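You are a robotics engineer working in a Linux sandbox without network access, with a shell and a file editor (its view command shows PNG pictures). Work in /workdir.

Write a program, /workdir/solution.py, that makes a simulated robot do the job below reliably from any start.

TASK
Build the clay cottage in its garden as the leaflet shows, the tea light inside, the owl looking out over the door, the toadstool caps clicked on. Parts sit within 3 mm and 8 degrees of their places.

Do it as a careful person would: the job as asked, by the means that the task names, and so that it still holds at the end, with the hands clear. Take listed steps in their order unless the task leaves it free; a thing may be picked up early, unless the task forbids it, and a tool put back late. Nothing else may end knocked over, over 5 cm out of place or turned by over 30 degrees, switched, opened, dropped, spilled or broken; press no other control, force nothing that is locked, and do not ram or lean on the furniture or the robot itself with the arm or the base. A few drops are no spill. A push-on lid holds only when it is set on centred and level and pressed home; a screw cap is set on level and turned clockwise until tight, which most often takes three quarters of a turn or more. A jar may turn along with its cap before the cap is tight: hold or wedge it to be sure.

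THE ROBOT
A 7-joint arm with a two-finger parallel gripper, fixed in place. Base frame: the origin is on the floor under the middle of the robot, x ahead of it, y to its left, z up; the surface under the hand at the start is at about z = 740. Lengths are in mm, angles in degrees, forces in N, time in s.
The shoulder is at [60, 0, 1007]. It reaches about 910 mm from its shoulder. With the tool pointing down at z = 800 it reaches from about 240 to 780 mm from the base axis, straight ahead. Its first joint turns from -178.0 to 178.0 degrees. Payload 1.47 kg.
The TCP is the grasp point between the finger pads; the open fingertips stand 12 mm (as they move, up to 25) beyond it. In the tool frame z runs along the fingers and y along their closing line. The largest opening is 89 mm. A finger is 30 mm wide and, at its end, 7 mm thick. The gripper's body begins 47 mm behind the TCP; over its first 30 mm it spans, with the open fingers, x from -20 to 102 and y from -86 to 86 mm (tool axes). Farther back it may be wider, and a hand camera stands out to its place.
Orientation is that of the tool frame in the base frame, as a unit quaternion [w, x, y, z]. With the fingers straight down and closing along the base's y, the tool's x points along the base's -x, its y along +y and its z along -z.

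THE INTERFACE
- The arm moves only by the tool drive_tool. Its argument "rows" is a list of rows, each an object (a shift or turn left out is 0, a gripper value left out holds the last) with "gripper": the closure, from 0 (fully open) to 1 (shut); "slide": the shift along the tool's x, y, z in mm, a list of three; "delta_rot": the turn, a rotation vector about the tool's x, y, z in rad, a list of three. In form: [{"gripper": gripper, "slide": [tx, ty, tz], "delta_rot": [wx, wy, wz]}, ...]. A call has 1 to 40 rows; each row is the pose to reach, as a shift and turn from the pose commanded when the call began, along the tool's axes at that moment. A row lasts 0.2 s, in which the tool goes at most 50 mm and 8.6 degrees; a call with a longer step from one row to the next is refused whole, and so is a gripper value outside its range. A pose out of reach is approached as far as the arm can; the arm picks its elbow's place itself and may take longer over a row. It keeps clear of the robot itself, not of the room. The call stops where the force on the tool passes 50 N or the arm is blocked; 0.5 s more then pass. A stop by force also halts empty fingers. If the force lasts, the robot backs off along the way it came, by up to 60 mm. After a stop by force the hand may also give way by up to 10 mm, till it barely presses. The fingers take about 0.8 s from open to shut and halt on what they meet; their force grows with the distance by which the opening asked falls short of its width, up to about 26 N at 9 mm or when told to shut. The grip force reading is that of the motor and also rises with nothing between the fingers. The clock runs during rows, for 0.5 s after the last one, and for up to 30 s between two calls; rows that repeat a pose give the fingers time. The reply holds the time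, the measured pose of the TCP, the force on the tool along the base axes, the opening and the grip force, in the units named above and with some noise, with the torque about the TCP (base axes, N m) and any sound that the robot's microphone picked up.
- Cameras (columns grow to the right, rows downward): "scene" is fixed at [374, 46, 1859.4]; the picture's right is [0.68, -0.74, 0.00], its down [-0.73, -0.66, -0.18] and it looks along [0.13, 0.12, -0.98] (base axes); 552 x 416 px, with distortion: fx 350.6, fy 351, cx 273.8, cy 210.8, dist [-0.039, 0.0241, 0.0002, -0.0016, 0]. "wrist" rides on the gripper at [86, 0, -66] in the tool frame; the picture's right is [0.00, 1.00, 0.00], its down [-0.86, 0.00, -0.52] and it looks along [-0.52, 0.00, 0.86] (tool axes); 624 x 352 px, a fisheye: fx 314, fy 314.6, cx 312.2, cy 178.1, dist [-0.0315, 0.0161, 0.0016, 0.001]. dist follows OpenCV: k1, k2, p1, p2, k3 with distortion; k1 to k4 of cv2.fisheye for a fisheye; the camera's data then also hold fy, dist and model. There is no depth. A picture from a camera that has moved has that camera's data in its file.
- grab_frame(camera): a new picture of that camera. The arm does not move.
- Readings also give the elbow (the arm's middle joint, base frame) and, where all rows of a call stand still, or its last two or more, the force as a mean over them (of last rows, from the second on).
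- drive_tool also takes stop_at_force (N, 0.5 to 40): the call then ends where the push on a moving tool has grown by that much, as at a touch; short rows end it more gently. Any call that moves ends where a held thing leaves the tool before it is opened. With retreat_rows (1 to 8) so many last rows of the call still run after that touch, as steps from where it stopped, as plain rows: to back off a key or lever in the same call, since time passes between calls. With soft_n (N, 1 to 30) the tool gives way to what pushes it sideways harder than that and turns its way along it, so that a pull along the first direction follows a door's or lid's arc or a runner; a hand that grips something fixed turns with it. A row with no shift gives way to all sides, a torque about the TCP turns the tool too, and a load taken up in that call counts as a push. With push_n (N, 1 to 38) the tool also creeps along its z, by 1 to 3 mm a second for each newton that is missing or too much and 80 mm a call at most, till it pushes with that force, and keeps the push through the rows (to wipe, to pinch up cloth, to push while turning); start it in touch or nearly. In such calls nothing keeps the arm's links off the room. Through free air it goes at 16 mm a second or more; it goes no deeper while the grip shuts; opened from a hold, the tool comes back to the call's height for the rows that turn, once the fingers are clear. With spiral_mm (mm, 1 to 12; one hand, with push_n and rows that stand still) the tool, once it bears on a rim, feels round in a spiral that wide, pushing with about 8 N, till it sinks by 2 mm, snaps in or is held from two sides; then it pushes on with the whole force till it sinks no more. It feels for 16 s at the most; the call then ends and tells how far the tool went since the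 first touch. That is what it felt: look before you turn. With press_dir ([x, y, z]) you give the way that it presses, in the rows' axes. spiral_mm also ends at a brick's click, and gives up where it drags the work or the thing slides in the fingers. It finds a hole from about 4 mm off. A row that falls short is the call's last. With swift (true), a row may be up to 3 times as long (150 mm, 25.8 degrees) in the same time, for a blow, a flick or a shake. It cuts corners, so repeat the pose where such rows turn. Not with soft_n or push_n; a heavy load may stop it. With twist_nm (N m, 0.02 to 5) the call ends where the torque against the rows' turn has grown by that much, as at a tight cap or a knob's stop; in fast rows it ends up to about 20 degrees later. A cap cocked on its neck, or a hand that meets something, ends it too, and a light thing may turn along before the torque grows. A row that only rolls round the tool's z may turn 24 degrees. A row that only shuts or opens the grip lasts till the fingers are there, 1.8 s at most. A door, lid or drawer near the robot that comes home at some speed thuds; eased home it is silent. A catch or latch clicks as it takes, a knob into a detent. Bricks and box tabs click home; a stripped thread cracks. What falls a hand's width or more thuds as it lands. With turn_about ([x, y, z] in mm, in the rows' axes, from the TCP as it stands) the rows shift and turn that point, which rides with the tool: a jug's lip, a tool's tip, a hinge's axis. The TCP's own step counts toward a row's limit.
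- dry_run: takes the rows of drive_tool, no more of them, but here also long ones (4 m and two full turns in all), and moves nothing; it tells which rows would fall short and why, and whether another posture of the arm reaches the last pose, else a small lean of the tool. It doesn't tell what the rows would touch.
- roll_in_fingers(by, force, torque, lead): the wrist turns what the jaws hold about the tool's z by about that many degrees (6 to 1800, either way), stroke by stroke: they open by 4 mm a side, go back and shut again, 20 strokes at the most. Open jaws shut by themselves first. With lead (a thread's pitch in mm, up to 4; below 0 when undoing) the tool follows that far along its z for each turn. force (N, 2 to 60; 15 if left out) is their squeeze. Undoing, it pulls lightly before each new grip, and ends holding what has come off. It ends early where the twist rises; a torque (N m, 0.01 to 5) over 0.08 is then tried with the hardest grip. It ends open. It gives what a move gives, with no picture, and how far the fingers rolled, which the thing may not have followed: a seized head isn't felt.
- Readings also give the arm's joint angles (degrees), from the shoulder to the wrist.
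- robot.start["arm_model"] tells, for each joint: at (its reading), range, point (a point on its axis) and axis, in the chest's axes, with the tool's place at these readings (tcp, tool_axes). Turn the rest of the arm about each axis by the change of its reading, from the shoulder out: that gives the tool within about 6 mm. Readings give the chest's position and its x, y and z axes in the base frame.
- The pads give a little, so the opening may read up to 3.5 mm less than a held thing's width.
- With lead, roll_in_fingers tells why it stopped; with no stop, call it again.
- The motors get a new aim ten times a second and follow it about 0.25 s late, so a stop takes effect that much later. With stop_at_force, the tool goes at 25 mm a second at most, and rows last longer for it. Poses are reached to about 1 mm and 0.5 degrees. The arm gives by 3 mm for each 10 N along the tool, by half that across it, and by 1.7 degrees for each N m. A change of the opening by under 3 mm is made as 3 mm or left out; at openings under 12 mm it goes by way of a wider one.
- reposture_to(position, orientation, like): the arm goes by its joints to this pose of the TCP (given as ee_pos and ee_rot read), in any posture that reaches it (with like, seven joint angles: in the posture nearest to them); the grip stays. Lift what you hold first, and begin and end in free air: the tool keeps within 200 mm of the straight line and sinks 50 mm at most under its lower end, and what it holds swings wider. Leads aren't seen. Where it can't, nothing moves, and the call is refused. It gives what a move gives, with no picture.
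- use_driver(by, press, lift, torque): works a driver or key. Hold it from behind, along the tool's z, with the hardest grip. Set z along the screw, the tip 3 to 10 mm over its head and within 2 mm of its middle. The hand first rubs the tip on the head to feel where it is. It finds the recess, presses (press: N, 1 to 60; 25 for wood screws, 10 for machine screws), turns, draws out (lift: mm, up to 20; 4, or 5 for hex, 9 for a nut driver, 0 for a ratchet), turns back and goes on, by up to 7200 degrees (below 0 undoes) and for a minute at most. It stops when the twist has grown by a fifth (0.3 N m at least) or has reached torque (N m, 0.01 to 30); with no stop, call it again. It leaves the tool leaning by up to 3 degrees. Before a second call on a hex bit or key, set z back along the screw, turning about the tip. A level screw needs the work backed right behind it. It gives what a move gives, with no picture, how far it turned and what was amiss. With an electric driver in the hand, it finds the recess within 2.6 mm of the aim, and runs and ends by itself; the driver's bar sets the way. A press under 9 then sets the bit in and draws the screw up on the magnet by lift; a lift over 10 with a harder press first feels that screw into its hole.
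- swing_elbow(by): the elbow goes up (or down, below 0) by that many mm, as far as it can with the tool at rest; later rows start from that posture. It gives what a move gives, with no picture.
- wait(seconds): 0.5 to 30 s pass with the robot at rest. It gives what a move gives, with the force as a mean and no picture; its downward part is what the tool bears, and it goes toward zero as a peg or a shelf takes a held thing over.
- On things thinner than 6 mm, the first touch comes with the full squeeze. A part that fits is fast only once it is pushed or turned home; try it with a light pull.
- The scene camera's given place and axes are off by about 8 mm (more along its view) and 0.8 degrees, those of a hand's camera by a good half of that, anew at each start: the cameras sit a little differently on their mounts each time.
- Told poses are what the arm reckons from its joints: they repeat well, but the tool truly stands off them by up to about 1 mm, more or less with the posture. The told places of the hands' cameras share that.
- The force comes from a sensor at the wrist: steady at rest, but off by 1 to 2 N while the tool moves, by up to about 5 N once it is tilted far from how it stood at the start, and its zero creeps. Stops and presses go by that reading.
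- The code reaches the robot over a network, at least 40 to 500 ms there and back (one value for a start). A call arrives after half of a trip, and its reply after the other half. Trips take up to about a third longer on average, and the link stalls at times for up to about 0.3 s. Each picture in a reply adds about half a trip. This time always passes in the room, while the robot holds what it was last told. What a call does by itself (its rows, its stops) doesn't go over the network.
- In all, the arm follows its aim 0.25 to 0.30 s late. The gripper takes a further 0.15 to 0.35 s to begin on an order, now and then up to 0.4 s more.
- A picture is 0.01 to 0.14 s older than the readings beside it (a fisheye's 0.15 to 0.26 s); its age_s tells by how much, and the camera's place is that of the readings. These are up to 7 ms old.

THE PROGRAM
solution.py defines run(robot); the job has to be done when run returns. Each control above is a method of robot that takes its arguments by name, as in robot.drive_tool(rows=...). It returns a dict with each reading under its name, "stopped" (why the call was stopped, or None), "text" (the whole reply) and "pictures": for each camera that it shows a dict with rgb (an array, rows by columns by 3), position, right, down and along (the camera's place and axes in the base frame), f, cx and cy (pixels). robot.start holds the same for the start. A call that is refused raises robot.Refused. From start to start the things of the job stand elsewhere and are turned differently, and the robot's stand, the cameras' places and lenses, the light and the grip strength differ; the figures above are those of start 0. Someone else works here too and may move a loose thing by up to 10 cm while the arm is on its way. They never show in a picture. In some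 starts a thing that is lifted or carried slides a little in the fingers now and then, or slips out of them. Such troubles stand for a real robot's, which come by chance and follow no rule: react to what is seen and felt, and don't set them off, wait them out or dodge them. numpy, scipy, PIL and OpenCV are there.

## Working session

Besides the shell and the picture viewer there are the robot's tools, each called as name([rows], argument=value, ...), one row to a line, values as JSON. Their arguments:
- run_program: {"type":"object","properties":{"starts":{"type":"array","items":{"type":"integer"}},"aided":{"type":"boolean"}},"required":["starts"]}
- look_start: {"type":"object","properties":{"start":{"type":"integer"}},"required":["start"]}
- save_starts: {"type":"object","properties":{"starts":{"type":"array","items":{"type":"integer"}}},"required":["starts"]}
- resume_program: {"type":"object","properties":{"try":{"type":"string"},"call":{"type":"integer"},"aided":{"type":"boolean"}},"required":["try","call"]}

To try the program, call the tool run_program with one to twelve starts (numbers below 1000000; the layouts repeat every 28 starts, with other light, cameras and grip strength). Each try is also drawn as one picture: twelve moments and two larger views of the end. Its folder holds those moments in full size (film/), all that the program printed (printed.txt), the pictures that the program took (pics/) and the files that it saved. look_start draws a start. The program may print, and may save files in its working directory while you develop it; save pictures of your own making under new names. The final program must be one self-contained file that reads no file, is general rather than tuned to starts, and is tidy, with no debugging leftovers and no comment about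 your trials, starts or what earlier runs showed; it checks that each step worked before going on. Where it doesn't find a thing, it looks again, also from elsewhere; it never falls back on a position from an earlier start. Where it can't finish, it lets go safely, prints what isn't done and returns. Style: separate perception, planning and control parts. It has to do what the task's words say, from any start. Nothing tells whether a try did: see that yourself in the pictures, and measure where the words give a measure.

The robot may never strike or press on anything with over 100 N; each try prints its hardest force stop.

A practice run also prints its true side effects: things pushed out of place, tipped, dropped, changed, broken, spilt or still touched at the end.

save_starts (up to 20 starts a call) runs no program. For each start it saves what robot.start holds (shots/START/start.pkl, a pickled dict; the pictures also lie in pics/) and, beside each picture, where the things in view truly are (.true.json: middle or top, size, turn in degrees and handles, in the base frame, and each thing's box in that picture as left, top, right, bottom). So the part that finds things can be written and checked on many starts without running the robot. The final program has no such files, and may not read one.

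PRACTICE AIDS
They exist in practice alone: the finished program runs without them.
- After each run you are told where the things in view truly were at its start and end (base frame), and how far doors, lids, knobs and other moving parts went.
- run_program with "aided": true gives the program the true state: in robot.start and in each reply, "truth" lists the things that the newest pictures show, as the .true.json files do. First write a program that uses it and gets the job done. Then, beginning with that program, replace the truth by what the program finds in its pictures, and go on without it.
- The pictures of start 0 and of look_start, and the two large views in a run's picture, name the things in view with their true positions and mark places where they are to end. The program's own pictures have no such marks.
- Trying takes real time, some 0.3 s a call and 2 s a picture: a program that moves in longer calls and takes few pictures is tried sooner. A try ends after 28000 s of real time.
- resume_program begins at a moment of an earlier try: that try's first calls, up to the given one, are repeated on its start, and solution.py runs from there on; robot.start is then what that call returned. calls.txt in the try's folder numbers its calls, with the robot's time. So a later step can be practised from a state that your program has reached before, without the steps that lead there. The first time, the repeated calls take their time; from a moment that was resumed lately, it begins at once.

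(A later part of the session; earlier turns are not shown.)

```bash
cd /workdir && cat src/a_geometry.py src/b_kit.py
```

```text
"""Builds the clay cottage night light in its garden, in the order of the leaflet."""
import contextlib
import functools
import itertools
from dataclasses import dataclass, field

import cv2
import numpy as np
from scipy import ndimage
from scipy.spatial import ConvexHull
from scipy.spatial.transform import Rotation

# ======================================================================================
# Geometry. Poses are 4 x 4 matrices; lengths are in mm and angles in degrees.
# ======================================================================================

TABLE_Z = 740.0


def shift(x=0.0, y=0.0, z=0.0):
    pose = np.eye(4)
    pose[:3, 3] = x, y, z
    return pose


def turn(x=0.0, y=0.0, z=0.0):
    """The pose of a rotation vector."""
    pose = np.eye(4)
    pose[:3, :3] = Rotation.from_rotvec([x, y, z], degrees=True).as_matrix()
    return pose


def step(delta):
    """The pose of a shift (first three numbers) and a rotation vector (last three)."""
    return shift(*delta[:3]) @ turn(*delta[3:])


def difference(a, b):
    """The six numbers for which a @ step(...) is b."""
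    relative = inverse(a) @ b
    return np.r_[relative[:3, 3], Rotation.from_matrix(relative[:3, :3]).as_rotvec(degrees=True)]


def inverse(pose):
    return np.linalg.inv(pose)


def apply(pose, points):
    return np.asarray(points, float) @ pose[:3, :3].T + pose[:3, 3]


def on_table(x, y, yaw=0.0):
    return shift(x, y, TABLE_Z) @ turn(z=yaw)


def raised(pose, height):
    return shift(z=height) @ pose


def yaw_of(pose):
    return np.degrees(np.arctan2(pose[1, 0] - pose[0, 1], pose[0, 0] + pose[1, 1]))


def tilt_of(pose):
    return np.degrees(np.arccos(np.clip(pose[2, 2], -1, 1)))


def wrap(angle):
    return (angle + 180) % 360 - 180


def unit(vectors):
    return vectors / (np.linalg.norm(vectors, axis=-1, keepdims=True) + 1e-12)


def box(x, y, z):
    """The corners of a box; each argument is a pair of limits, or a width about zero."""
    return np.array(list(itertools.product(*[v if np.ndim(v) else (-v / 2, v / 2) for v in (x, y, z)])), float)


def lathe(profile, at=(0, 0), sides=24):
    """The points of a solid turned about z, from pairs of diameter and height."""
    angles = np.arange(sides) * 2 * np.pi / sides
    return np.array([(at[0] + d / 2 * np.cos(a), at[1] + d / 2 * np.sin(a), z) for d, z in profile for a in angles])


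def slab(outline, y):
    """The points of an outline in x and z, drawn out between two values of y."""
    return np.array([(x, side, z) for x, z in outline for side in y], float)


def oval(middle, size):
    """The points of an ellipsoid."""
    ball = lathe([(np.cos(a), np.sin(a) / 2) for a in np.radians([-80, -55, -28, 0, 28, 55, 80])], sides=14)
    return ball * size + middle


class Shape:
    """A union of coloured convex solids, each given by its corner points."""

    CREASE = np.cos(np.radians(32))

    def __init__(self, *solids, spacing=2.0):
        self.solids = solids
        planes, colours, samples = [], [], []
        for points, colour in solids:
            hull = ConvexHull(points)
            _, first = np.unique(hull.equations.round(4), axis=0, return_index=True)
            planes.append(hull.equations[first])
            colours += [colour] * len(first)
            samples += self._edge_samples(hull, spacing)
        self.first_plane = np.cumsum([0] + [len(p) for p in planes[:-1]])
        self.solid_of = np.repeat(np.arange(len(planes)), [len(p) for p in planes])
        self.planes = np.vstack(planes)
        self.colours = np.array(colours, float)
        self.points, self.tangents, self.left, self.right = np.array(samples).transpose(1, 0, 2)
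        self.corners = np.vstack([points for points, _ in solids])
        self.low, self.high = self.corners.min(0), self.corners.max(0)
        self.middle = (self.low + self.high) / 2
        self.radius = np.linalg.norm(self.corners - self.middle, axis=1).max()

    @staticmethod
    def _edge_samples(hull, spacing):
        samples = []
        normals = hull.equations[:, :3]
        for facet, corners in enumerate(hull.simplices):
            for k, other in enumerate(hull.neighbors[facet]):
                if other > facet and normals[facet] @ normals[other] < 0.9999:
                    a, b = hull.points[np.delete(corners, k)]
                    count = max(1, round(np.linalg.norm(b - a) / spacing))
                    samples += [(a + (b - a) * (i + 0.5) / count, unit(b - a), normals[facet], normals[other])
                                for i in range(count)]
        return samples

    def edges_from(self, eye):
        """Points and tangents of the creases and outlines that face an eye."""
        sight = eye - self.points
        left, right = (sight * self.left).sum(1) > 0, (sight * self.right).sum(1) > 0
        keep = (left != right) | (left & ((self.left * self.right).sum(1) < self.CREASE))
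        return self.points[keep], self.tangents[keep]

    def cast(self, eye, rays):
        """For each ray from an eye, the distance to the first face that it meets and that face."""
        slope = rays @ self.planes[:, :3].T
        slope[slope == 0] = 1e-12
        reach = -(self.planes[:, :3] @ eye + self.planes[:, 3]) / slope
        entering = np.where(slope < 0, reach, -np.inf)
        enter = np.maximum.reduceat(entering, self.first_plane, axis=1)
        leave = np.minimum.reduceat(np.where(slope > 0, reach, np.inf), self.first_plane, axis=1)
        enter[(enter > leave) | (enter < 0)] = np.inf
        solid = enter.argmin(1)
        return enter.min(1), np.where(self.solid_of == solid[:, None], entering, -np.inf).argmax(1)

    def distance(self, points):
        """How far each point is outside the shape, at least; below zero inside."""
        outside = points @ self.planes[:, :3].T + self.planes[:, 3]
        return np.maximum.reduceat(outside, self.first_plane, axis=1).min(1)

# ======================================================================================
# The kit. Each shape stands on z = 0; the fronts of the plate, the gables and the owl face -y.
# ======================================================================================

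TABLE_COLOUR = (128, 116, 106)
GRASS, GROOVE, FIR, HOLE = (130, 173, 101), (60, 88, 46), (56, 104, 74), (20, 25, 15)
CREAM, WHITE, STONE, PAPER = (236, 228, 204), (228, 228, 224), (160, 158, 155), (225, 220, 210)
DOWEL, OAK, BEAM, AMBER = (200, 175, 130), (175, 142, 100), (85, 58, 38), (225, 175, 60)
TILE, RED, CLAY, FEATHER, BLUE = (185, 76, 63), (205, 70, 62), (200, 130, 92), (172, 110, 72), (62, 100, 175)

PLATE_TOP, GROOVE_FLOOR, RACK_FLOOR = 14.0, 4.0, 6.0
HOUSE, TRUNK = (-42.0, 24.0), (72.0, 42.0)
STEMS, FENCE_SLOTS = ((52.0, -22.0), (96.0, -14.0)), ((-58.0, -74.0), (28.0, -74.0))
GABLE_OFFSET, WALL_OFFSET, RIDGE_PEG_OFFSET, RIDGE_TOP = 42.0, 40.0, 36.0, 76.5
RACK_PITCH, RACK_DEPTH = 52.0, 8.0


def peg(at, bottom, top):
    return lathe([(6, bottom), (6, top - 1.5), (3.5, top)], at, 12), DOWEL


def arch(width, height, y):
    top = [(width / 2 * np.cos(a), height - width / 2 * (1 - np.sin(a))) for a in np.linspace(0, np.pi, 9)]
    return slab(top + [(-width / 2, 0), (width / 2, 0)], y)


def window(diameter, height, y):
    angles = np.arange(16) * np.pi / 8
    return slab(np.c_[np.cos(angles), np.sin(angles)] * diameter / 2 + (0, height), y), BEAM


def plate_shape():
    """Grooves and hollows are drawn on as dark patches, and a lighter one stands for each stepping stone."""
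    corners = [(sx * (95 + 30 * np.cos(a)), sy * (62 + 30 * np.sin(a)), z) for sx in (-1, 1) for sy in (-1, 1)
               for a in np.linspace(0, np.pi / 2, 6) for z in (0, PLATE_TOP)]
    skin = (PLATE_TOP - 1, PLATE_TOP + 0.05)
    x, y = HOUSE
    hollows = [box(101.2, 10.2, skin) + (x, y + side * GABLE_OFFSET, 0) for side in (-1, 1)]
    hollows += [box(10.2, 2 * GABLE_OFFSET, skin) + (x + side * WALL_OFFSET, y, 0) for side in (-1, 1)]
    hollows += [box(29.2, 14.2, skin) + (x, y - GABLE_OFFSET, 0), lathe([(39.4, z) for z in skin], HOUSE)]
    hollows += [box(63.4, 15.4, skin) + (*slot, 0) for slot in FENCE_SLOTS]
    stone = lathe([(1, PLATE_TOP - 1), (1, PLATE_TOP + 0.3)]) * (18, 12, 1)
    solids = [(np.array(corners), GRASS)] + [(hollow, GROOVE) for hollow in hollows]
    solids += [(apply(shift(x, y) @ turn(z=angle), stone), (185, 180, 170))
               for x, y, angle in ((-40, -34, 0), (-26, -48, -20), (-15, -62, 0))]
    solids += [(lathe([(19.6, PLATE_TOP), (16, 30)], TRUNK), (100, 65, 50)), peg(TRUNK, 30, 80)]
    for stem in STEMS:
        solids += [(lathe([(16, PLATE_TOP), (13.2, 32)], stem), (215, 210, 195)), peg(stem, 32, 39)]
    return Shape(*solids)


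def rack_shape():
    cuts = [-18, -7.25, 7.25] + [k * RACK_PITCH + side * 5.2 for k in range(1, 5) for side in (-1, 1)] + [226]
    return Shape((box(70, (-18, 226), (0, RACK_FLOOR)), OAK),
                 *[(box(70, span, (0, 14)), OAK) for span in zip(cuts[::2], cuts[1::2])])


def gable_shape(*openings):
    solids = [(slab([(-50, 0), (50, 0), (50, 72), (0, 112), (-50, 72)], (-4.5, 4.5)), CREAM)]
    for side in (-1, 1):
        solids += [(box((side * a, side * b), (0, 9.3), (12, 68)), CREAM) for a, b in ((30.8, 34.9), (45.1, 49.3))]
    return Shape(*solids, *openings)


def roof_shape():
    def layer(side, low, high, y):
        return slab([(side * 62, low), (side * 62, high), (0, low + 49.6), (0, high + 49.6)], y)

    solids = [(box(15.6, 109, (57, RIDGE_TOP)), TILE)]
    for side in (-1, 1):
        solids += [(layer(side, 8.5, 14.8, (-54.5, 54.5)), TILE),
                   (box(7.4, 7.4, (RIDGE_TOP, 85.8)) + (0, side * RIDGE_PEG_OFFSET, 0), DOWEL)]
        solids += [(layer(side, 0, 8.5, (end * 47.8, end * 54.5)), BEAM) for end in (-1, 1)]
    return Shape(*solids)


def owl_shape():
    solids = [(lathe([(21.4, 0), (21.4, 18), (19.6, 26), (19, 30), (18, 34.7)]), FEATHER),
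              (oval((0, -9.8, 17), (13.4, 3, 11.5)), (215, 205, 185))]
    for side in (-1, 1):
        solids += [(lathe([(5.8, 33.7), (4.7, 38), (1.5, 41)], (side * 7.3, 0), 10), FEATHER),
                   (oval((side * 4.5, -8.4, 30.3), (8.2, 3, 8.2)), WHITE),
                   (oval((side * 10.7, 1, 17), (3, 12.2, 16.3)), (110, 65, 40))]
    return Shape(*solids, spacing=1.5)


def fence_shape():
    picket = slab([(-4.6, 10), (4.6, 10), (4.6, 35.8), (0, 42), (-4.6, 35.8)], (-2.9, 2.9))
    return Shape((box(62, 14, (0, 10.5)), WHITE), (box(48, 4.5, (16, 23)), WHITE),
                 *[(picket + (12 * k, 0, 0), WHITE) for k in range(-2, 3)])


def turned_shape(profile, colour, *extras):
    return Shape((lathe(profile, sides=32), colour), *extras, spacing=1.5)


def bore(top):
    return lathe([(7.2, top - 1), (7.2, top + 0.05)], sides=16), HOLE


SHAPES = {
    "plate": plate_shape(),
    "rack": rack_shape(),
    "leaflet": Shape((apply(shift(z=3) @ turn(x=-30), box(420, (0, 2), (0, 297))), PAPER), spacing=6),
    "door": Shape((arch(28, 54, (-6.5, 6.5)), BLUE), spacing=1.5),
    "side wall": Shape((box(73.6, 9, (0, 72)), CREAM), window(29, 44, (-4.6, 4.6))),
    "doorway gable": gable_shape(window(22.3, 80, (-4.6, 0)), (arch(30.6, 55.4, (-4.6, 4.6)), (100, 88, 72))),
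    "window gable": gable_shape(window(30, 48, (-4.6, 0))),
    "roof": roof_shape(),
    "owl": owl_shape(),
    "fence": fence_shape(),
    "chimney": Shape((box(22, 22, (0, 26)), STONE), (box(26, 26, (26, 30)), STONE), peg((0, 0), 30, 39), spacing=1.5),
    "tea light": turned_shape([(37, 0), (37, 19)], WHITE,
                              (lathe([(4.5, 19), (8.7, 25), (6, 30.5), (1, 36)], sides=12), AMBER)),
    "chimney pot": turned_shape([(16, 0), (16, 16)], CLAY, bore(16)),
    "large tier": turned_shape([(54, 0), (54, 9), (18, 20)], FIR, bore(20)),
    "medium tier": turned_shape([(44, 0), (44, 9), (18, 20)], FIR, bore(20)),
    "small tier": turned_shape([(32, 0), (32, 10), (2, 34)], FIR),
    "cap": turned_shape([(30, 0), (30, 8.2), (27.6, 11), (23, 13.8), (16, 16), (2, 17.6)], RED),
}

# The smallest turn about z after which a part looks the same.
ROUND = 15
SYMMETRY = {"plate": 360, "rack": 360, "leaflet": 360, "doorway gable": 360, "window gable": 360, "owl": 360,
            "door": 180, "side wall": 180, "roof": 180, "fence": 180, "chimney": 90, "tea light": ROUND,
            "chimney pot": ROUND, "large tier": ROUND, "medium tier": ROUND, "small tier": ROUND, "cap": ROUND}

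FULL_OPENING, TAKING_GAP, RELEASE_GAP = 88.0, 7.0, 3.5

# Fingers that shut all the way would shoot a slipping cone or dome out like a pip, so they close only a little past it.
TAPERED, SQUEEZE = ("large tier", "medium tier", "small tier", "cap"), 4.5


@dataclass
class Hold:
    """Two faces for the pads: their distance, the heights that the pads cover, the turns of the hand about the part,
    and its offsets along the faces, which have a length."""
    width: float
    lowest: float
    span: float
    headings: tuple = (0,)
    cost: float = 0.0
    offsets: tuple = (0,)
    length: float = 0.0


HOLDS = {
    "door": [Hold(13, 34, 18)],
    "tea light": [Hold(37, 10, 9)],
    "doorway gable": [Hold(9, 87, 20, (0, 180))],
    "window gable": [Hold(9, 87, 20, (0, 180))],
    "side wall": [Hold(9, 54, 18)],
    "roof": [Hold(15.6, 60, 16, (90,)), Hold(79.4, 77.5, 8, cost=8)],
    "owl": [Hold(24, 8, 18, (90, 270)), Hold(21.4, 8, 18, (0, 180), 4)],
    "chimney": [Hold(26, 14, 16)],
    "chimney pot": [Hold(16, 3, 13)],
    "large tier": [Hold(54, 1.5, 7.5)],
    "medium tier": [Hold(44, 1.5, 7.5)],
    "small tier": [Hold(32, 1.5, 8.5)],
    "fence": [Hold(5.8, 18, 18, (0,), 0, (0, -12, 12, -21, 21), 57), Hold(57.2, 16, 18, (90,), 1, (0, -9, 9), 5),
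              Hold(57.2, 27, 9, (90,), 2, (0, -6, 6, -12, 12), 5), Hold(55.7, 26, 10, (70, 110), 8)],
    "cap": [Hold(30, 1.5, 6.5)],
}


@dataclass(eq=False)
class Seat:
    """A part's place in the frame of what it sits on.

    The part first meets its guides at depth above that place; well beside it, it lands at the height of ledge.
    One that clicks on stands there until it is pressed; one that swivels isn't kept from turning there.
    """
    name: str
    host: str
    depth: float
    ledge: float
    pose: np.ndarray
    clicks: bool = False
    swivels: bool = False


# In the leaflet's order.
SEATS = [
    Seat("tea light", "plate", 10, 10, shift(*HOUSE, GROOVE_FLOOR)),
    Seat("door", "plate", 10, 10, shift(*HOUSE, GROOVE_FLOOR) @ shift(y=-GABLE_OFFSET)),
    Seat("doorway gable", "plate", 54, 10, shift(*HOUSE, GROOVE_FLOOR) @ shift(y=-GABLE_OFFSET)),
    Seat("window gable", "plate", 10, 10, shift(*HOUSE, GROOVE_FLOOR) @ shift(y=GABLE_OFFSET) @ turn(z=180)),
    *[Seat("side wall", "plate", 84, 68, shift(*HOUSE, GROOVE_FLOOR) @ shift(side * WALL_OFFSET) @ turn(z=90))
      for side in (-1, 1)],
    Seat("roof", "plate", 10, 8.5, shift(*HOUSE, 58.4)),
    Seat("owl", "roof", 9.5, 9.5, shift(0, -RIDGE_PEG_OFFSET, RIDGE_TOP), swivels=True),
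    Seat("chimney", "roof", 9.5, 9.5, shift(0, RIDGE_PEG_OFFSET, RIDGE_TOP)),
    Seat("chimney pot", "chimney", 9, 9, shift(z=30)),
    Seat("large tier", "plate", 50, 50, shift(*TRUNK, 30)),
    Seat("medium tier", "plate", 30, 30, shift(*TRUNK, 50)),
    Seat("small tier", "plate", 10, 10, shift(*TRUNK, 70)),
    *[Seat("cap", "plate", 5.3, 5.3, shift(*stem, 33.7), clicks=True) for stem in STEMS],
    *[Seat("fence", "plate", 10, 10, shift(*slot, GROOVE_FLOOR)) for slot in FENCE_SLOTS],
]
RACKED = [("door", 0), ("side wall", 1), ("side wall", 2), ("doorway gable", 3), ("window gable", 4)]

# In the order in which they are looked for: what is easy to tell comes first.
PARTS = ["roof", "large tier", "medium tier", "small tier", "tea light", "fence", "cap", "owl", "chimney pot",
         "chimney", "door", "doorway gable", "window gable", "side wall"]
```

```bash
cd /workdir && cat src/c_vision.py
```

```text
# ======================================================================================
# Perception: cameras, and fitting the shapes to the edges in their pictures.
# ======================================================================================

# Brightness and two colour differences; the latter weigh more, since shade leaves them alone.
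COLOUR_AXES = np.array([[0.5, 0.5, 0.5], [1.2, -1.2, 0.0], [0.6, 0.6, -1.2]], np.float32)
PROFILE_STEP = 0.5
CELL = 2.0


@dataclass(eq=False)
class Body:
    """A shape at a pose in the base frame, with the bodies that stand on it."""
    name: str
    shape: Shape
    pose: np.ndarray
    riders: list = field(default_factory=list)

    @property
    def middle(self):
        return apply(self.pose, self.shape.middle)

    def at(self, pose):
        return Body(self.name, self.shape, pose)

    def move_to(self, pose):
        for rider in self.riders:
            rider.move_to(pose @ inverse(self.pose) @ rider.pose)
        self.pose = pose
        self.__dict__.pop("relief", None)

    def with_riders(self):
        return [self] + [body for rider in self.riders for body in rider.with_riders()]

    def as_one(self):
        """The body and its riders as a single body."""
        solids = [(apply(inverse(self.pose) @ body.pose, points), colour)
                  for body in self.with_riders() for points, colour in body.shape.solids]
        return Body(self.name, Shape(*solids), self.pose) if self.riders else self

    def distance(self, points):
        return self.shape.distance(apply(inverse(self.pose), points))

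    def relief(self):
        """The first cell of the table's grid under the body, and the body's heights from there on."""
        corners = apply(self.pose, self.shape.corners)[:, :2] / CELL
        first, last = np.floor(corners.min(0)).astype(int), np.ceil(corners.max(0)).astype(int)
        cells = np.mgrid[first[0]:last[0] + 1, first[1]:last[1] + 1].reshape(2, -1).T
        eye = self.middle + (0, 0, 1e6)
        rays = unit(np.c_[cells * CELL, np.full(len(cells), TABLE_Z)] - eye) @ self.pose[:3, :3]
        depth = np.concatenate([self.shape.cast(apply(inverse(self.pose), eye), some)[0]
                                for some in np.array_split(rays, len(rays) // 2000 + 1)])
        return first, np.maximum(eye[2] - depth, 0).astype(np.float32).reshape(last - first + 1)


def new_body(name, pose=np.eye(4)):
    return Body(name, SHAPES[name], pose)


class View:
    """A picture with its camera, and the bodies of the hand that stand in its way."""

    def __init__(self, picture, correction=np.eye(4)):
        self.rgb = picture["rgb"].astype(np.float32)
        self.size = np.array(self.rgb.shape[1::-1])
        self.told = shift(*picture["position"])
        axes = np.array([picture["right"], picture["down"], picture["along"]], float).T
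        self.told[:3, :3] = Rotation.from_matrix(axes).as_matrix()
        self.pose = self.told @ correction
        self.focal = np.array([picture["f"], picture.get("fy", picture["f"])])
        self.centre = np.array([picture["cx"], picture["cy"]])
        self.dist = np.array(picture.get("dist", np.zeros(5)), float)
        self.fisheye = picture.get("model") == "fisheye"
        self.hand = []
        self.features = cv2.GaussianBlur(self.rgb @ COLOUR_AXES.T, (0, 0), 0.6)

    @property
    def eye(self):
        return self.pose[:3, 3]

    def project(self, points):
        """The pixels of points in the base frame."""
        p = apply(inverse(self.pose), points)
        if self.fisheye:
            radius = np.hypot(p[..., 0], p[..., 1]) + 1e-9
            angle = np.arctan2(radius, p[..., 2])
            flat = p[..., :2] * (angle * np.polyval(np.r_[self.dist[::-1], 1], angle ** 2) / radius)[..., None]
        else:
            k1, k2, p1, p2, k3 = self.dist
            x, y = (np.clip(p[..., i] / np.maximum(p[..., 2], 1), -2, 2) for i in (0, 1))
            r2 = x * x + y * y
            scale = 1 + r2 * (k1 + r2 * (k2 + r2 * k3))
            flat = np.stack([x * scale + 2 * p1 * x * y + p2 * (r2 + 2 * x * x),
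                             y * scale + 2 * p2 * x * y + p1 * (r2 + 2 * y * y)], -1)
        return flat * self.focal + self.centre

    def rays(self, pixels):
        """The directions, in the base frame, in which pixels look."""
        flat = ((np.asarray(pixels, float) - self.centre) / self.focal).reshape(-1, 1, 2)
        undistort = cv2.fisheye.undistortPoints if self.fisheye else cv2.undistortPoints
        flat = undistort(flat, np.eye(3), self.dist).reshape(-1, 2)
        return unit(np.c_[flat, np.ones(len(flat))]) @ self.pose[:3, :3].T

    def shows(self, pixels, margin=2):
        inside = ((pixels >= margin) & (pixels <= self.size - 1 - margin)).all(-1)
        if self.fisheye:
            inside &= np.linalg.norm((pixels - self.centre) / self.focal, axis=-1) < 1.03
        return inside

    def cast(self, rays, bodies):
        """For each ray: the distance, colour and index of the first body that it meets (-1: the table)."""
        depth, owner = np.full(len(rays), np.inf), np.full(len(rays), -1)
        colour = np.tile(np.array(TABLE_COLOUR, float), (len(rays), 1))
        for index, body in enumerate(list(bodies) + self.hand):
            towards = body.middle - self.eye
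            near = np.flatnonzero(towards @ towards - np.maximum(rays @ towards, 0) ** 2 < body.shape.radius ** 2)
            if len(near):
                reach, face = body.shape.cast(apply(inverse(body.pose), self.eye), rays[near] @ body.pose[:3, :3])
                first = reach < depth[near]
                near, face = near[first], face[first]
                upward = body.shape.planes[face, :3] @ body.pose[2, :3]
                depth[near], owner[near] = reach[first], index
                colour[near] = body.shape.colours[face] * (0.58 + 0.42 * upward)[:, None]
        return depth, colour, owner


def sample(image, pixels):
    """Interpolates an image at a table of pixels."""
    pixels = pixels.astype(np.float32)
    return cv2.remap(image, pixels[..., 0], pixels[..., 1], cv2.INTER_LINEAR, borderMode=cv2.BORDER_REPLICATE)


class Edges:
    """The edges that a body should show in a view, and how well the picture bears them out nearby."""

    def __init__(self, view, body, others, reach, most=450):
        self.view = view
        points, tangents = body.shape.edges_from(apply(inverse(body.pose), view.eye))
        world = apply(body.pose, points)
        pixels = view.project(world)
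        along = view.project(world + 0.1 * tangents @ body.pose[:3, :3].T) - pixels
        pixel_size = np.linalg.norm(world - view.eye, axis=1) / view.focal[0]
        keep = np.flatnonzero(view.shows(pixels, 3) & (np.linalg.norm(along, axis=1) * pixel_size > 0.025))
        keep = keep[::max(1, len(keep) // (2 * most))]
        normals = unit(along[keep])[:, ::-1] * (1, -1)
        contrast = np.zeros((0, 3))
        if len(keep):
            contrast = self._expected_contrast(world[keep], pixels[keep], normals, body, others)
        clear = np.linalg.norm(contrast, axis=1) > 14
        keep = keep[clear]
        self.points, self.pixels, self.normals = points[keep], pixels[keep], normals[clear]
        self.offsets = np.arange(-reach, reach + PROFILE_STEP / 2, PROFILE_STEP)
        self.response = self._response(unit(contrast[clear])) if len(keep) else np.zeros((0, len(self.offsets)))
        level = max(np.median(view.features[::8, ::8, 0]), 40.0)
        self.strength = self.response / (self.response + 0.035 * level)

    def __len__(self):
        return len(self.points)

    def _expected_contrast(self, world, pixels, normals, body, others):
        """The step in colour across each edge; zero where it is hidden or borders on the hand."""
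        view, bodies = self.view, [body] + list(others)
        distance = np.linalg.norm(world - view.eye, axis=1)
        before, after = (view.cast(view.rays(pixels + side * 0.6 * normals), bodies) for side in (-1, 1))
        own = [(owner == 0) & (np.abs(depth - distance) < 7) for depth, _, owner in (before, after)]
        free = [(depth > distance - 7) & (owner < len(bodies)) for depth, _, owner in (before, after)]
        return (after[1] - before[1]) @ COLOUR_AXES.T * ((own[0] | own[1]) & free[0] & free[1])[:, None]

    def _response(self, contrast):
        """The slope of the picture across each edge, in the expected sense."""
        offsets = np.r_[self.offsets[0] - PROFILE_STEP, self.offsets, self.offsets[-1] + PROFILE_STEP]
        across = self.pixels[:, None] + offsets[:, None] * self.normals[:, None]
        along = (self.normals[:, ::-1] * (1, -1))[:, None]
        colours = sum(sample(self.view.features, across + k * along) for k in (-1.2, 0, 1.2)) / 3
        profile = (colours * contrast[:, None]).sum(2)
        return np.maximum(profile[:, 2:] - profile[:, :-2], 0) / (2 * PROFILE_STEP)

    def offset_at(self, pose):
        """How far across its edge each point lies when the body is at a pose."""
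        return ((self.view.project(apply(pose, self.points)) - self.pixels) * self.normals).sum(1)

    def slopes(self, pose):
        """The change of those offsets with each of the six numbers of a step of the body."""
        here = self.offset_at(pose)
        return np.stack([(self.offset_at(pose @ step(0.05 * e)) - here) / 0.05 for e in np.eye(6)], 1)

    def match(self, offsets, tolerance):
        """The distance from each offset to the best edge of the picture near it, and that edge's strength."""
        r = self.response
        peak = (r[:, 1:-1] >= r[:, :-2]) & (r[:, 1:-1] > r[:, 2:])
        closeness = np.exp(-0.5 * ((self.offsets[1:-1] - offsets[:, None]) / tolerance) ** 2)
        best = (peak * np.sqrt(r[:, 1:-1]) * closeness).argmax(1)
        rows = np.arange(len(r))
        a, b, c = (r[rows, best + k] for k in range(3))
        found = self.offsets[best + 1] + PROFILE_STEP * np.clip((a - c) / (2 * (a - 2 * b + c) - 1e-9), -1, 1)
        return found - offsets, self.strength[rows, best + 1] * peak[rows, best]

    def weighted_match(self, pose, tolerance):
        error, strength = self.match(self.offset_at(pose), tolerance)
        return error, strength ** 2 / (1 + (error / (0.6 * tolerance)) ** 2) ** 2


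@dataclass
class Fit:
    """A pose, the share of the expected edges that the pictures bear out, and how many there are."""
    pose: np.ndarray
    score: float
    count: int


def search_pose(edge_sets, pose, spans):
    """The best pose on a grid that reaches as far as spans along the six numbers of a step."""
    slopes = [edges.slopes(pose) for edges in edge_sets]
    speed = np.sqrt((np.vstack(slopes) ** 2).mean(0)) + 1e-6
    counts = np.minimum(np.ceil(np.array(spans) * speed / 0.8), 12).astype(int)
    grid = np.array(list(itertools.product(*[np.linspace(-s, s, 2 * n + 1) for s, n in zip(spans, counts)])))
    total = np.zeros(len(grid))
    for edges, slope in zip(edge_sets, slopes):
        rows = np.arange(0, len(edges), max(1, sum(map(len, edge_sets)) // 350))
        table = ndimage.gaussian_filter1d(edges.strength[rows] ** 2, 1.0, axis=1)
        table[:, [0, -1]] = 0
        index = np.rint((grid @ slope[rows].T - edges.offsets[0]) / PROFILE_STEP).astype(int)
        total += table[np.arange(len(rows)), np.clip(index, 0, table.shape[1] - 1)].sum(1)
    return pose @ step(grid[total.argmax()])


def refine_pose(edge_sets, pose, prior, sigmas, tolerances):
    """Least squares on the matched edges, held to a prior pose by sigmas for the six numbers of a step."""
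    stiffness = np.diag(1 / np.maximum(sigmas, 1e-3) ** 2)
    for tolerance in tolerances:
        normal, gradient = stiffness.copy(), stiffness @ difference(pose, prior)
        for edges in edge_sets:
            error, weight = edges.weighted_match(pose, tolerance)
            slope = edges.slopes(pose)
            normal += slope.T @ (slope * weight[:, None])
            gradient += slope.T @ (weight * error)
        pose = pose @ step(np.linalg.solve(normal, gradient))
    return pose


def fit_body(views, body, others, sigmas, spans=None):
    """Fits a body to views, starting at its pose; with spans, a search of that reach comes first.

    Sigmas and spans count along the axes of the body.
    """
    def edges_at(at, reach):
        return [edges for edges in (Edges(view, body.at(at), others, reach) for view in views) if len(edges)]

    pose = body.pose
    if spans is not None:
        nearest = min(np.linalg.norm(body.middle - view.eye) for view in views)
        travel = np.linalg.norm(spans[:3]) + np.radians(max(spans[3:])) * body.shape.radius
        edge_sets = edges_at(pose, min(np.ceil(travel * views[0].focal[0] / nearest) + 2, 45))
        if edge_sets:
            pose = search_pose(edge_sets, pose, spans)
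    for tolerances in ((2.5, 2.0, 1.5), (1.5, 1.2, 1.0), (1.0, 1.0)):
        edge_sets = edges_at(pose, 5)
        if not edge_sets:
            return Fit(body.pose, 0.0, 0)
        pose = refine_pose(edge_sets, pose, body.pose, sigmas, tolerances)
    error, strength = np.hstack([edges.match(edges.offset_at(pose), 1.0) for edges in edge_sets])
    return Fit(pose, float(np.mean((np.abs(error) < 0.8) & (strength > 0.4))), len(error))


def calibrate_camera(views, body):
    """Finds together how the hand's camera sits on its mount and where a body is, from many sides of it."""
    fits = [(view, fit_body([view], body, [], (20, 20, 10, 1, 1, 5), (18, 18, 9, 0, 0, 0))) for view in views]
    fits = [(view, fit) for view, fit in fits if fit.score > 0.5 and fit.count > 150]
    matrix = np.vstack([np.c_[view.told[:3, :3], -np.eye(3)[:, :2]] for view, _ in fits] + [0.02 * np.eye(5)])
    wanted = np.concatenate([(body.pose - fit.pose)[:3, 3] for _, fit in fits] + [np.zeros(5)])
    first = np.linalg.lstsq(matrix, wanted, rcond=None)[0]
    correction, pose = shift(*first[:3]), shift(*first[3:]) @ body.pose
    sigmas = np.array([8, 8, 8, 0.8, 0.8, 0.8, 30, 30, 0.1, 0.02, 0.02, 10])
    for tolerance in (4.0, 3.0, 2.0, 1.5, 1.0, 1.0):
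        normal = np.diag(1 / sigmas ** 2)
        level = on_table(*pose[:2, 3], yaw_of(pose))
        gradient = normal @ np.r_[difference(correction, np.eye(4)), difference(pose, level)]
        for view, _ in fits:
            view.pose = view.told @ correction
            edges = Edges(view, body.at(pose), [], 8)
            error, weight = edges.weighted_match(pose, tolerance)
            weight *= 30 / len(edges)
            moved = [view.pose @ step(-0.05 * e) @ inverse(view.pose) @ pose for e in np.eye(6)]
            slope = np.c_[np.stack([edges.offset_at(m) / 0.05 for m in moved], 1), edges.slopes(pose)]
            normal += slope.T @ (slope * weight[:, None])
            gradient += slope.T @ (weight * error)
        delta = np.linalg.solve(normal, gradient)
        correction, pose = correction @ step(delta[:6]), pose @ step(delta[6:])
    for view in views:
        view.pose = view.told @ correction
    return correction, pose
```

```bash
cd /workdir && cat src/d_search.py
```

```text
# ======================================================================================
# Perception: finding things by their colours and outlines.
# ======================================================================================

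TONE_AXES = np.array([[1 / 3, 1, 0], [1 / 3, -1, -1], [1 / 3, 0, 1]], np.float32)
ON_TABLE = (20, 20, 0.3, 0.1, 0.1, 20)


def tone_of(rgb):
    """Brightness and two colour ratios, as logarithms."""
    return np.log(np.asarray(rgb, np.float32) + 8) @ TONE_AXES


def likeness(deviation, darker, brighter, hue):
    light = deviation[..., 0] / np.where(deviation[..., 0] < 0, darker, brighter)
    return np.exp(-0.5 * (light ** 2 + (deviation[..., 1:] ** 2).sum(-1) / hue ** 2))


def table_tone(views, plate):
    """The tone of the table around the plate."""
    around = np.mgrid[-190:191:8, -160:161:8, 0:1].reshape(3, -1).T
    around = apply(plate.pose, around[plate.shape.distance(around) > 15])
    tones = []
    for view in views:
        pixels = view.project(around)
        tones.append(tone_of(sample(view.rgb, pixels[None])[0])[view.shows(pixels)])
    return np.median(np.vstack(tones), 0)


class ColourMap:
    """Which pixels of a view show bare table, and which show a colour of the kit."""

    def __init__(self, view, table):
        self.view = view
        tones = tone_of(cv2.GaussianBlur(view.rgb, (0, 0), 0.6)) - table
        weight = likeness(tones, 0.25, 0.2, 0.06)[..., None].astype(np.float32)
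        spread = cv2.blur(cv2.blur(np.dstack([tones * weight, weight]), (41, 41)), (41, 41))
        self.tones = tones - spread[..., :3] / (spread[..., 3:] + 0.02)
        self.table = likeness(self.tones, 0.4, 0.11, 0.045)
        self.bare = self.table / (self.table + 0.05)
        self.shares = {}

    def share(self, colour):
        """For each pixel, the chance that it shows this colour."""
        if colour not in self.shares:
            tone = tone_of(colour) - tone_of(TABLE_COLOUR)
            alike = likeness(self.tones - tone, 0.5, 0.3, 0.05 + 0.17 * np.hypot(*tone[1:]))
            self.shares[colour] = (alike / (alike + self.table + 0.05)).astype(np.float32)
        return self.shares[colour]

    def spots(self, body, others, most):
        """Poses for a body that bring it onto the patches of its main colour that the other bodies don't explain."""
        view = self.view
        colour, anchor, size = main_colour(body)
        sigma = np.clip(0.25 * size * view.focal[0] / (view.eye[2] - anchor[2]), 1.5, 25)
        share = cv2.GaussianBlur(self.share(colour), (0, 0), sigma)
        surround = cv2.GaussianBlur(self.bare, (0, 0), 2.5 * sigma + 3)
        rows, columns = np.nonzero((share == ndimage.maximum_filter(share, int(4 * sigma))) & (share > 0.2))
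        if not len(rows):
            return []
        pixels = np.c_[columns, rows]
        rays = view.rays(pixels)
        points = view.eye + rays * (anchor[2] - view.eye[2]) / np.minimum(rays[:, 2:], -0.1)
        owner = view.cast(rays, others)[2]
        unexplained = [k < 0 or k < len(others) and main_colour(others[k])[0] != colour for k in owner]
        merit = share[rows, columns] * (0.1 + surround[rows, columns]) * view.shows(pixels) * unexplained
        merit *= np.hypot(*(points - SHOULDER)[:, :2].T) < 1200
        return [shift(*points[k] - anchor) @ body.pose for k in np.argsort(-merit)[:most] if merit[k] > 0.03]

    def match(self, body, others, slide=0):
        """How well a body's colours match, with none of them around it, after the best shift of up to slide pixels."""
        view = self.view
        corners = view.project(apply(body.pose, body.shape.corners))
        low, high = corners.min(0), corners.max(0)
        stride = max(1, int(np.sqrt(np.prod(high - low + 8)) / 32))
        first, last = (low - 5 * stride).astype(int), (high + 5 * stride).astype(int)
        grid = np.mgrid[first[0]:last[0] + 1:stride, first[1]:last[1] + 1:stride].transpose(1, 2, 0)
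        pixels = grid.reshape(-1, 2)
        rays = view.rays(pixels)
        reach, face = body.shape.cast(apply(inverse(body.pose), view.eye), rays @ body.pose[:3, :3])
        depth = view.cast(rays, others)[0]
        covered, shown = np.isfinite(reach), view.shows(pixels, 0)
        gap = ndimage.distance_transform_edt(~covered.reshape(grid.shape[:2])).ravel()
        inside, around = covered & (reach < depth) & shown, (gap > 1.2) & (gap < 4.5) & np.isinf(depth) & shown
        if inside.sum() < max(0.4 * covered.sum(), 8):
            return None, np.zeros(3)
        steps = np.arange(-3, 4) * slide / 3 if slide else [0]
        moves = np.array(list(itertools.product(steps, steps)))

        def total(image, chosen):
            return sample(image, pixels[chosen] + moves[:, None]).sum(1) if chosen.any() else 0

        colours = body.shape.colours[face]
        filled = sum(total(self.share(tuple(colour)), inside & (colours == colour).all(1))
                     for colour in np.unique(colours[inside], axis=0)) / inside.sum()
        count = around.sum() + 1
        score = (filled * (1 - total(self.share(main_colour(body)[0]), around) / count) ** 2
                 * (0.25 + 0.75 * (total(self.bare, around) + 1) / count))
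        here, there = view.rays(view.project(body.middle) + [(0, 0), moves[score.argmax()]])
        return score.max(), (body.middle - view.eye)[2] * (there / there[2] - here / here[2])


def main_colour(body):
    """The colour that most of a body shows from above, the middle of that area, and its width."""
    colour, middle, width = top_view(body.shape, tuple(body.pose[2, :3].round(1)))
    return colour, apply(body.pose, middle), width


@functools.lru_cache
def top_view(shape, up):
    across = np.linalg.svd([up])[2][1:]
    steps = np.linspace(-shape.radius, shape.radius, 60)
    eye = shape.middle + 1e5 * np.array(up)
    rays = unit(shape.middle + np.array(list(itertools.product(steps, steps))) @ across - eye)
    reach, face = shape.cast(eye, rays)
    seen = np.isfinite(reach)
    colours, kind, counts = np.unique(shape.colours[face[seen]], axis=0, return_inverse=True, return_counts=True)
    points = (eye + rays[seen] * reach[seen, None])[kind.ravel() == counts.argmax()]
    return tuple(colours[counts.argmax()]), points.mean(0), np.sqrt(counts.max()) * (steps[1] - steps[0])


@dataclass
class Sighting:
    body: Body
    score: float


def search(thing, maps, others, most=4):
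    """The likeliest places of a body that stands on the table, best first."""
    start, guesses = thing.at(on_table(0, 0)), []
    turns = range(0, SYMMETRY[thing.name], 15 if thing.shape.radius > 30 else 30)
    for colour_map in maps:
        view = colour_map.view
        for pose in colour_map.spots(start, others, most):
            anchor = main_colour(start.at(pose))[1]
            slide = 3 + 0.12 * thing.shape.radius * view.focal[0] / np.linalg.norm(anchor - view.eye)
            best = Sighting(None, 0.0)
            for angle in turns:
                body = start.at(shift(*anchor) @ turn(z=angle) @ shift(*-anchor) @ pose)
                score, move = colour_map.match(body, others, slide)
                if score and score > best.score:
                    best = Sighting(body.at(shift(*move) @ body.pose), score)
            if best.score > 0.12:
                guesses.append(best)
    return distinct([confirm(guess.body, maps, others) for guess in distinct(guesses)[:most + 2]])


def distinct(sightings):
    """The sightings, best first, without those that lie on a better one."""
    kept = []
    for sighting in sorted(sightings, key=lambda sighting: -sighting.score):
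        middle = sighting.body.middle
        if all(np.linalg.norm(middle - other.body.middle) > 0.7 * other.body.shape.radius for other in kept):
            kept.append(sighting)
    return kept


def showing(body, maps, others):
    """The maps whose views have a body in sight, nearest first."""
    seeing = [m for m in maps if m.match(body, others)[0] is not None]
    return sorted(seeing, key=lambda m: np.linalg.norm(m.view.eye - body.middle))


def confirm(body, maps, others):
    """Fits a guess to the nearest views of it, and scores it by edges and by colours."""
    seeing = showing(body, maps, others)[:3]
    if not seeing:
        return Sighting(body, 0.0)
    symmetry = SYMMETRY[body.name]
    about = body.shape.middle * (1, 1, 0)
    turns = range(0, 360, 180 if body.shape.radius > 40 else 30) if symmetry == 360 else [0]
    fits = [fit_body([m.view for m in seeing], body.at(body.pose @ shift(*about) @ turn(z=angle) @ shift(*-about)),
                     others, ON_TABLE, (6, 6, 0, 0, 0, 0 if symmetry == ROUND else 10)) for angle in turns]
    fit = max(fits, key=lambda fit: fit.score)
    body = body.at(fit.pose)
    colours = np.mean([m.match(body, others, 1)[0] or 0.0 for m in seeing])
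    return Sighting(body, np.sqrt(fit.score * colours))


def table_plan(maps, image_of, points):
    """The mean, over the views that show them, of the maps' values at a table of points."""
    total, count = np.zeros(points.shape[:-1], np.float32), np.zeros(points.shape[:-1], np.float32)
    for colour_map in maps:
        pixels = colour_map.view.project(points)
        shown = colour_map.view.shows(pixels)
        total += shown * sample(image_of(colour_map), pixels)
        count += shown
    return total / np.maximum(count, 1)


def search_leaflet(maps, others):
    """The leaflet's foot is a straight border of its own length between paper and bare table."""
    pitch, half = 8, SHAPES["leaflet"].high[0]
    cells = np.mgrid[-500:1300:pitch, -1000:1200:pitch, TABLE_Z:TABLE_Z + 1].transpose(1, 2, 3, 0)[:, :, 0]
    around = np.mgrid[-32:33, -32:33, 0:1].transpose(1, 2, 3, 0)[:, :, 0] * pitch
    paper, bare = table_plan(maps, lambda m: m.share(PAPER), cells), table_plan(maps, lambda m: m.bare, cells)
    strips = [(paper, -half, half, 0, 80), (1 - bare, -half, 40 - half, 0, 40), (1 - bare, half - 40, half, 0, 40),
              (bare, -half, half, -24, 0), (bare, -half - 40, -half, 0, 24), (bare, half, half + 40, 0, 24)]
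    guesses = []
    for yaw in range(0, 360, 4):
        x, y, _ = apply(turn(z=-yaw), around).transpose(2, 0, 1)
        score = 1.0
        for image, left, right, front, back in strips:
            kernel = ((x > left) & (x < right) & (y > front) & (y < back)).astype(np.float32)
            score = score * cv2.filter2D(image, -1, kernel / kernel.sum(), borderType=cv2.BORDER_CONSTANT)
        x, y, _ = cells.reshape(-1, 3)[score.argmax()]
        guesses.append(Sighting(Body("leaflet", SHAPES["leaflet"], on_table(x, y, yaw)), score.max()))
    sightings = []
    for guess in distinct(guesses)[:3]:
        fit = fit_body([m.view for m in maps], guess.body, others, ON_TABLE, (24, 10, 0, 0, 0, 4))
        sightings.append(Sighting(guess.body.at(fit.pose), fit.score * min(1.0, 5 * guess.score)))
    return distinct(sightings)


class Silhouette:
    """How well poses of a body cover the patches of its colour that the other bodies don't explain."""

    STRIDE, EVEN = 3, 0.35

    def __init__(self, thing, maps, others):
        corners, colour = thing.shape.solids[0]
        hull = ConvexHull(corners)
        self.points = surface(corners, thing.shape.radius / 6)
        self.normals = hull.equations[(self.points @ hull.equations[:, :3].T + hull.equations[:, 3]).argmax(1), :3]
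        self.evidence = []
        for colour_map in maps:
            view = colour_map.view
            share = cv2.blur(colour_map.share(colour), (self.STRIDE, self.STRIDE))[::self.STRIDE, ::self.STRIDE]
            pixels = np.mgrid[:share.shape[0], :share.shape[1]][::-1].reshape(2, -1).T * self.STRIDE
            owner = view.cast(view.rays(pixels), others)[2]
            alike = [np.abs(tone_of(body.shape.solids[0][1]) - tone_of(colour)).max() < 0.15 for body in others]
            telling = view.shows(pixels) & ~np.array(alike + [True] * len(view.hand) + [False])[owner]
            self.evidence.append((view, (share - self.EVEN) * telling.reshape(share.shape).astype(np.float32)))

    def scores(self, poses):
        points = self.points @ poses[:, :3, :3].transpose(0, 2, 1) + poses[:, None, :3, 3]
        normals = self.normals @ poses[:, :3, :3].transpose(0, 2, 1)
        total = np.zeros(len(poses))
        for view, evidence in self.evidence:
            facing = np.maximum((unit(view.eye - points) * normals).sum(-1), 0)
            total += (facing * sample(evidence, view.project(points) / self.STRIDE)).mean(1)
        return total - np.maximum(TABLE_Z - points[..., 2].min(1), 0) / 100


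def climb(silhouette, body, spread, random, count=300):
    """Draws a swarm of poses about a body, and draws it anew about its best members until it has gathered."""
    about = shift(*body.shape.middle)
    mean, cover = np.zeros(6), np.diag(np.square(spread))
    for _ in range(16):
        deltas = random.multivariate_normal(mean, cover, count)
        steps = np.tile(np.eye(4), (count, 1, 1))
        steps[:, :3, 3], steps[:, :3, :3] = deltas[:, :3], Rotation.from_rotvec(deltas[:, 3:], degrees=True).as_matrix()
        poses = body.pose @ about @ steps @ inverse(about)
        scores = silhouette.scores(poses)
        best = deltas[np.argsort(-scores)[:count // 8]]
        mean, cover = best.mean(0), 0.3 * cover + 0.7 * np.cov(best.T)
    return Sighting(body.at(poses[scores.argmax()]), scores.max())


def search_toppled(thing, maps, others):
    """The likeliest pose of a slab that has tipped over either way from about where it stood."""
    silhouette, random = Silhouette(thing, maps, others), np.random.default_rng(0)
    guesses = [climb(silhouette, thing.at(thing.pose @ shift(z=8) @ turn(x=angle)), (20, 15, 20, 15, 15, 10), random)
               for angle in range(-90, 91, 30)]
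    fits = [fit_freely(guess.body.at(guess.body.pose @ turn(z=angle)), [m.view for m in maps], others)
            for guess in sorted(guesses, key=lambda guess: -guess.score)[:3] for angle in (0, 180)]
    return max(fits, key=lambda fit: fit.score)


def fit_freely(body, views, others):
    fit = fit_body(views, body, others, (10, 10, 10, 8, 8, 8), (4, 4, 4, 0, 0, 0))
    return fit_body(views, body.at(fit.pose), others, (5, 5, 5, 4, 4, 4))
```

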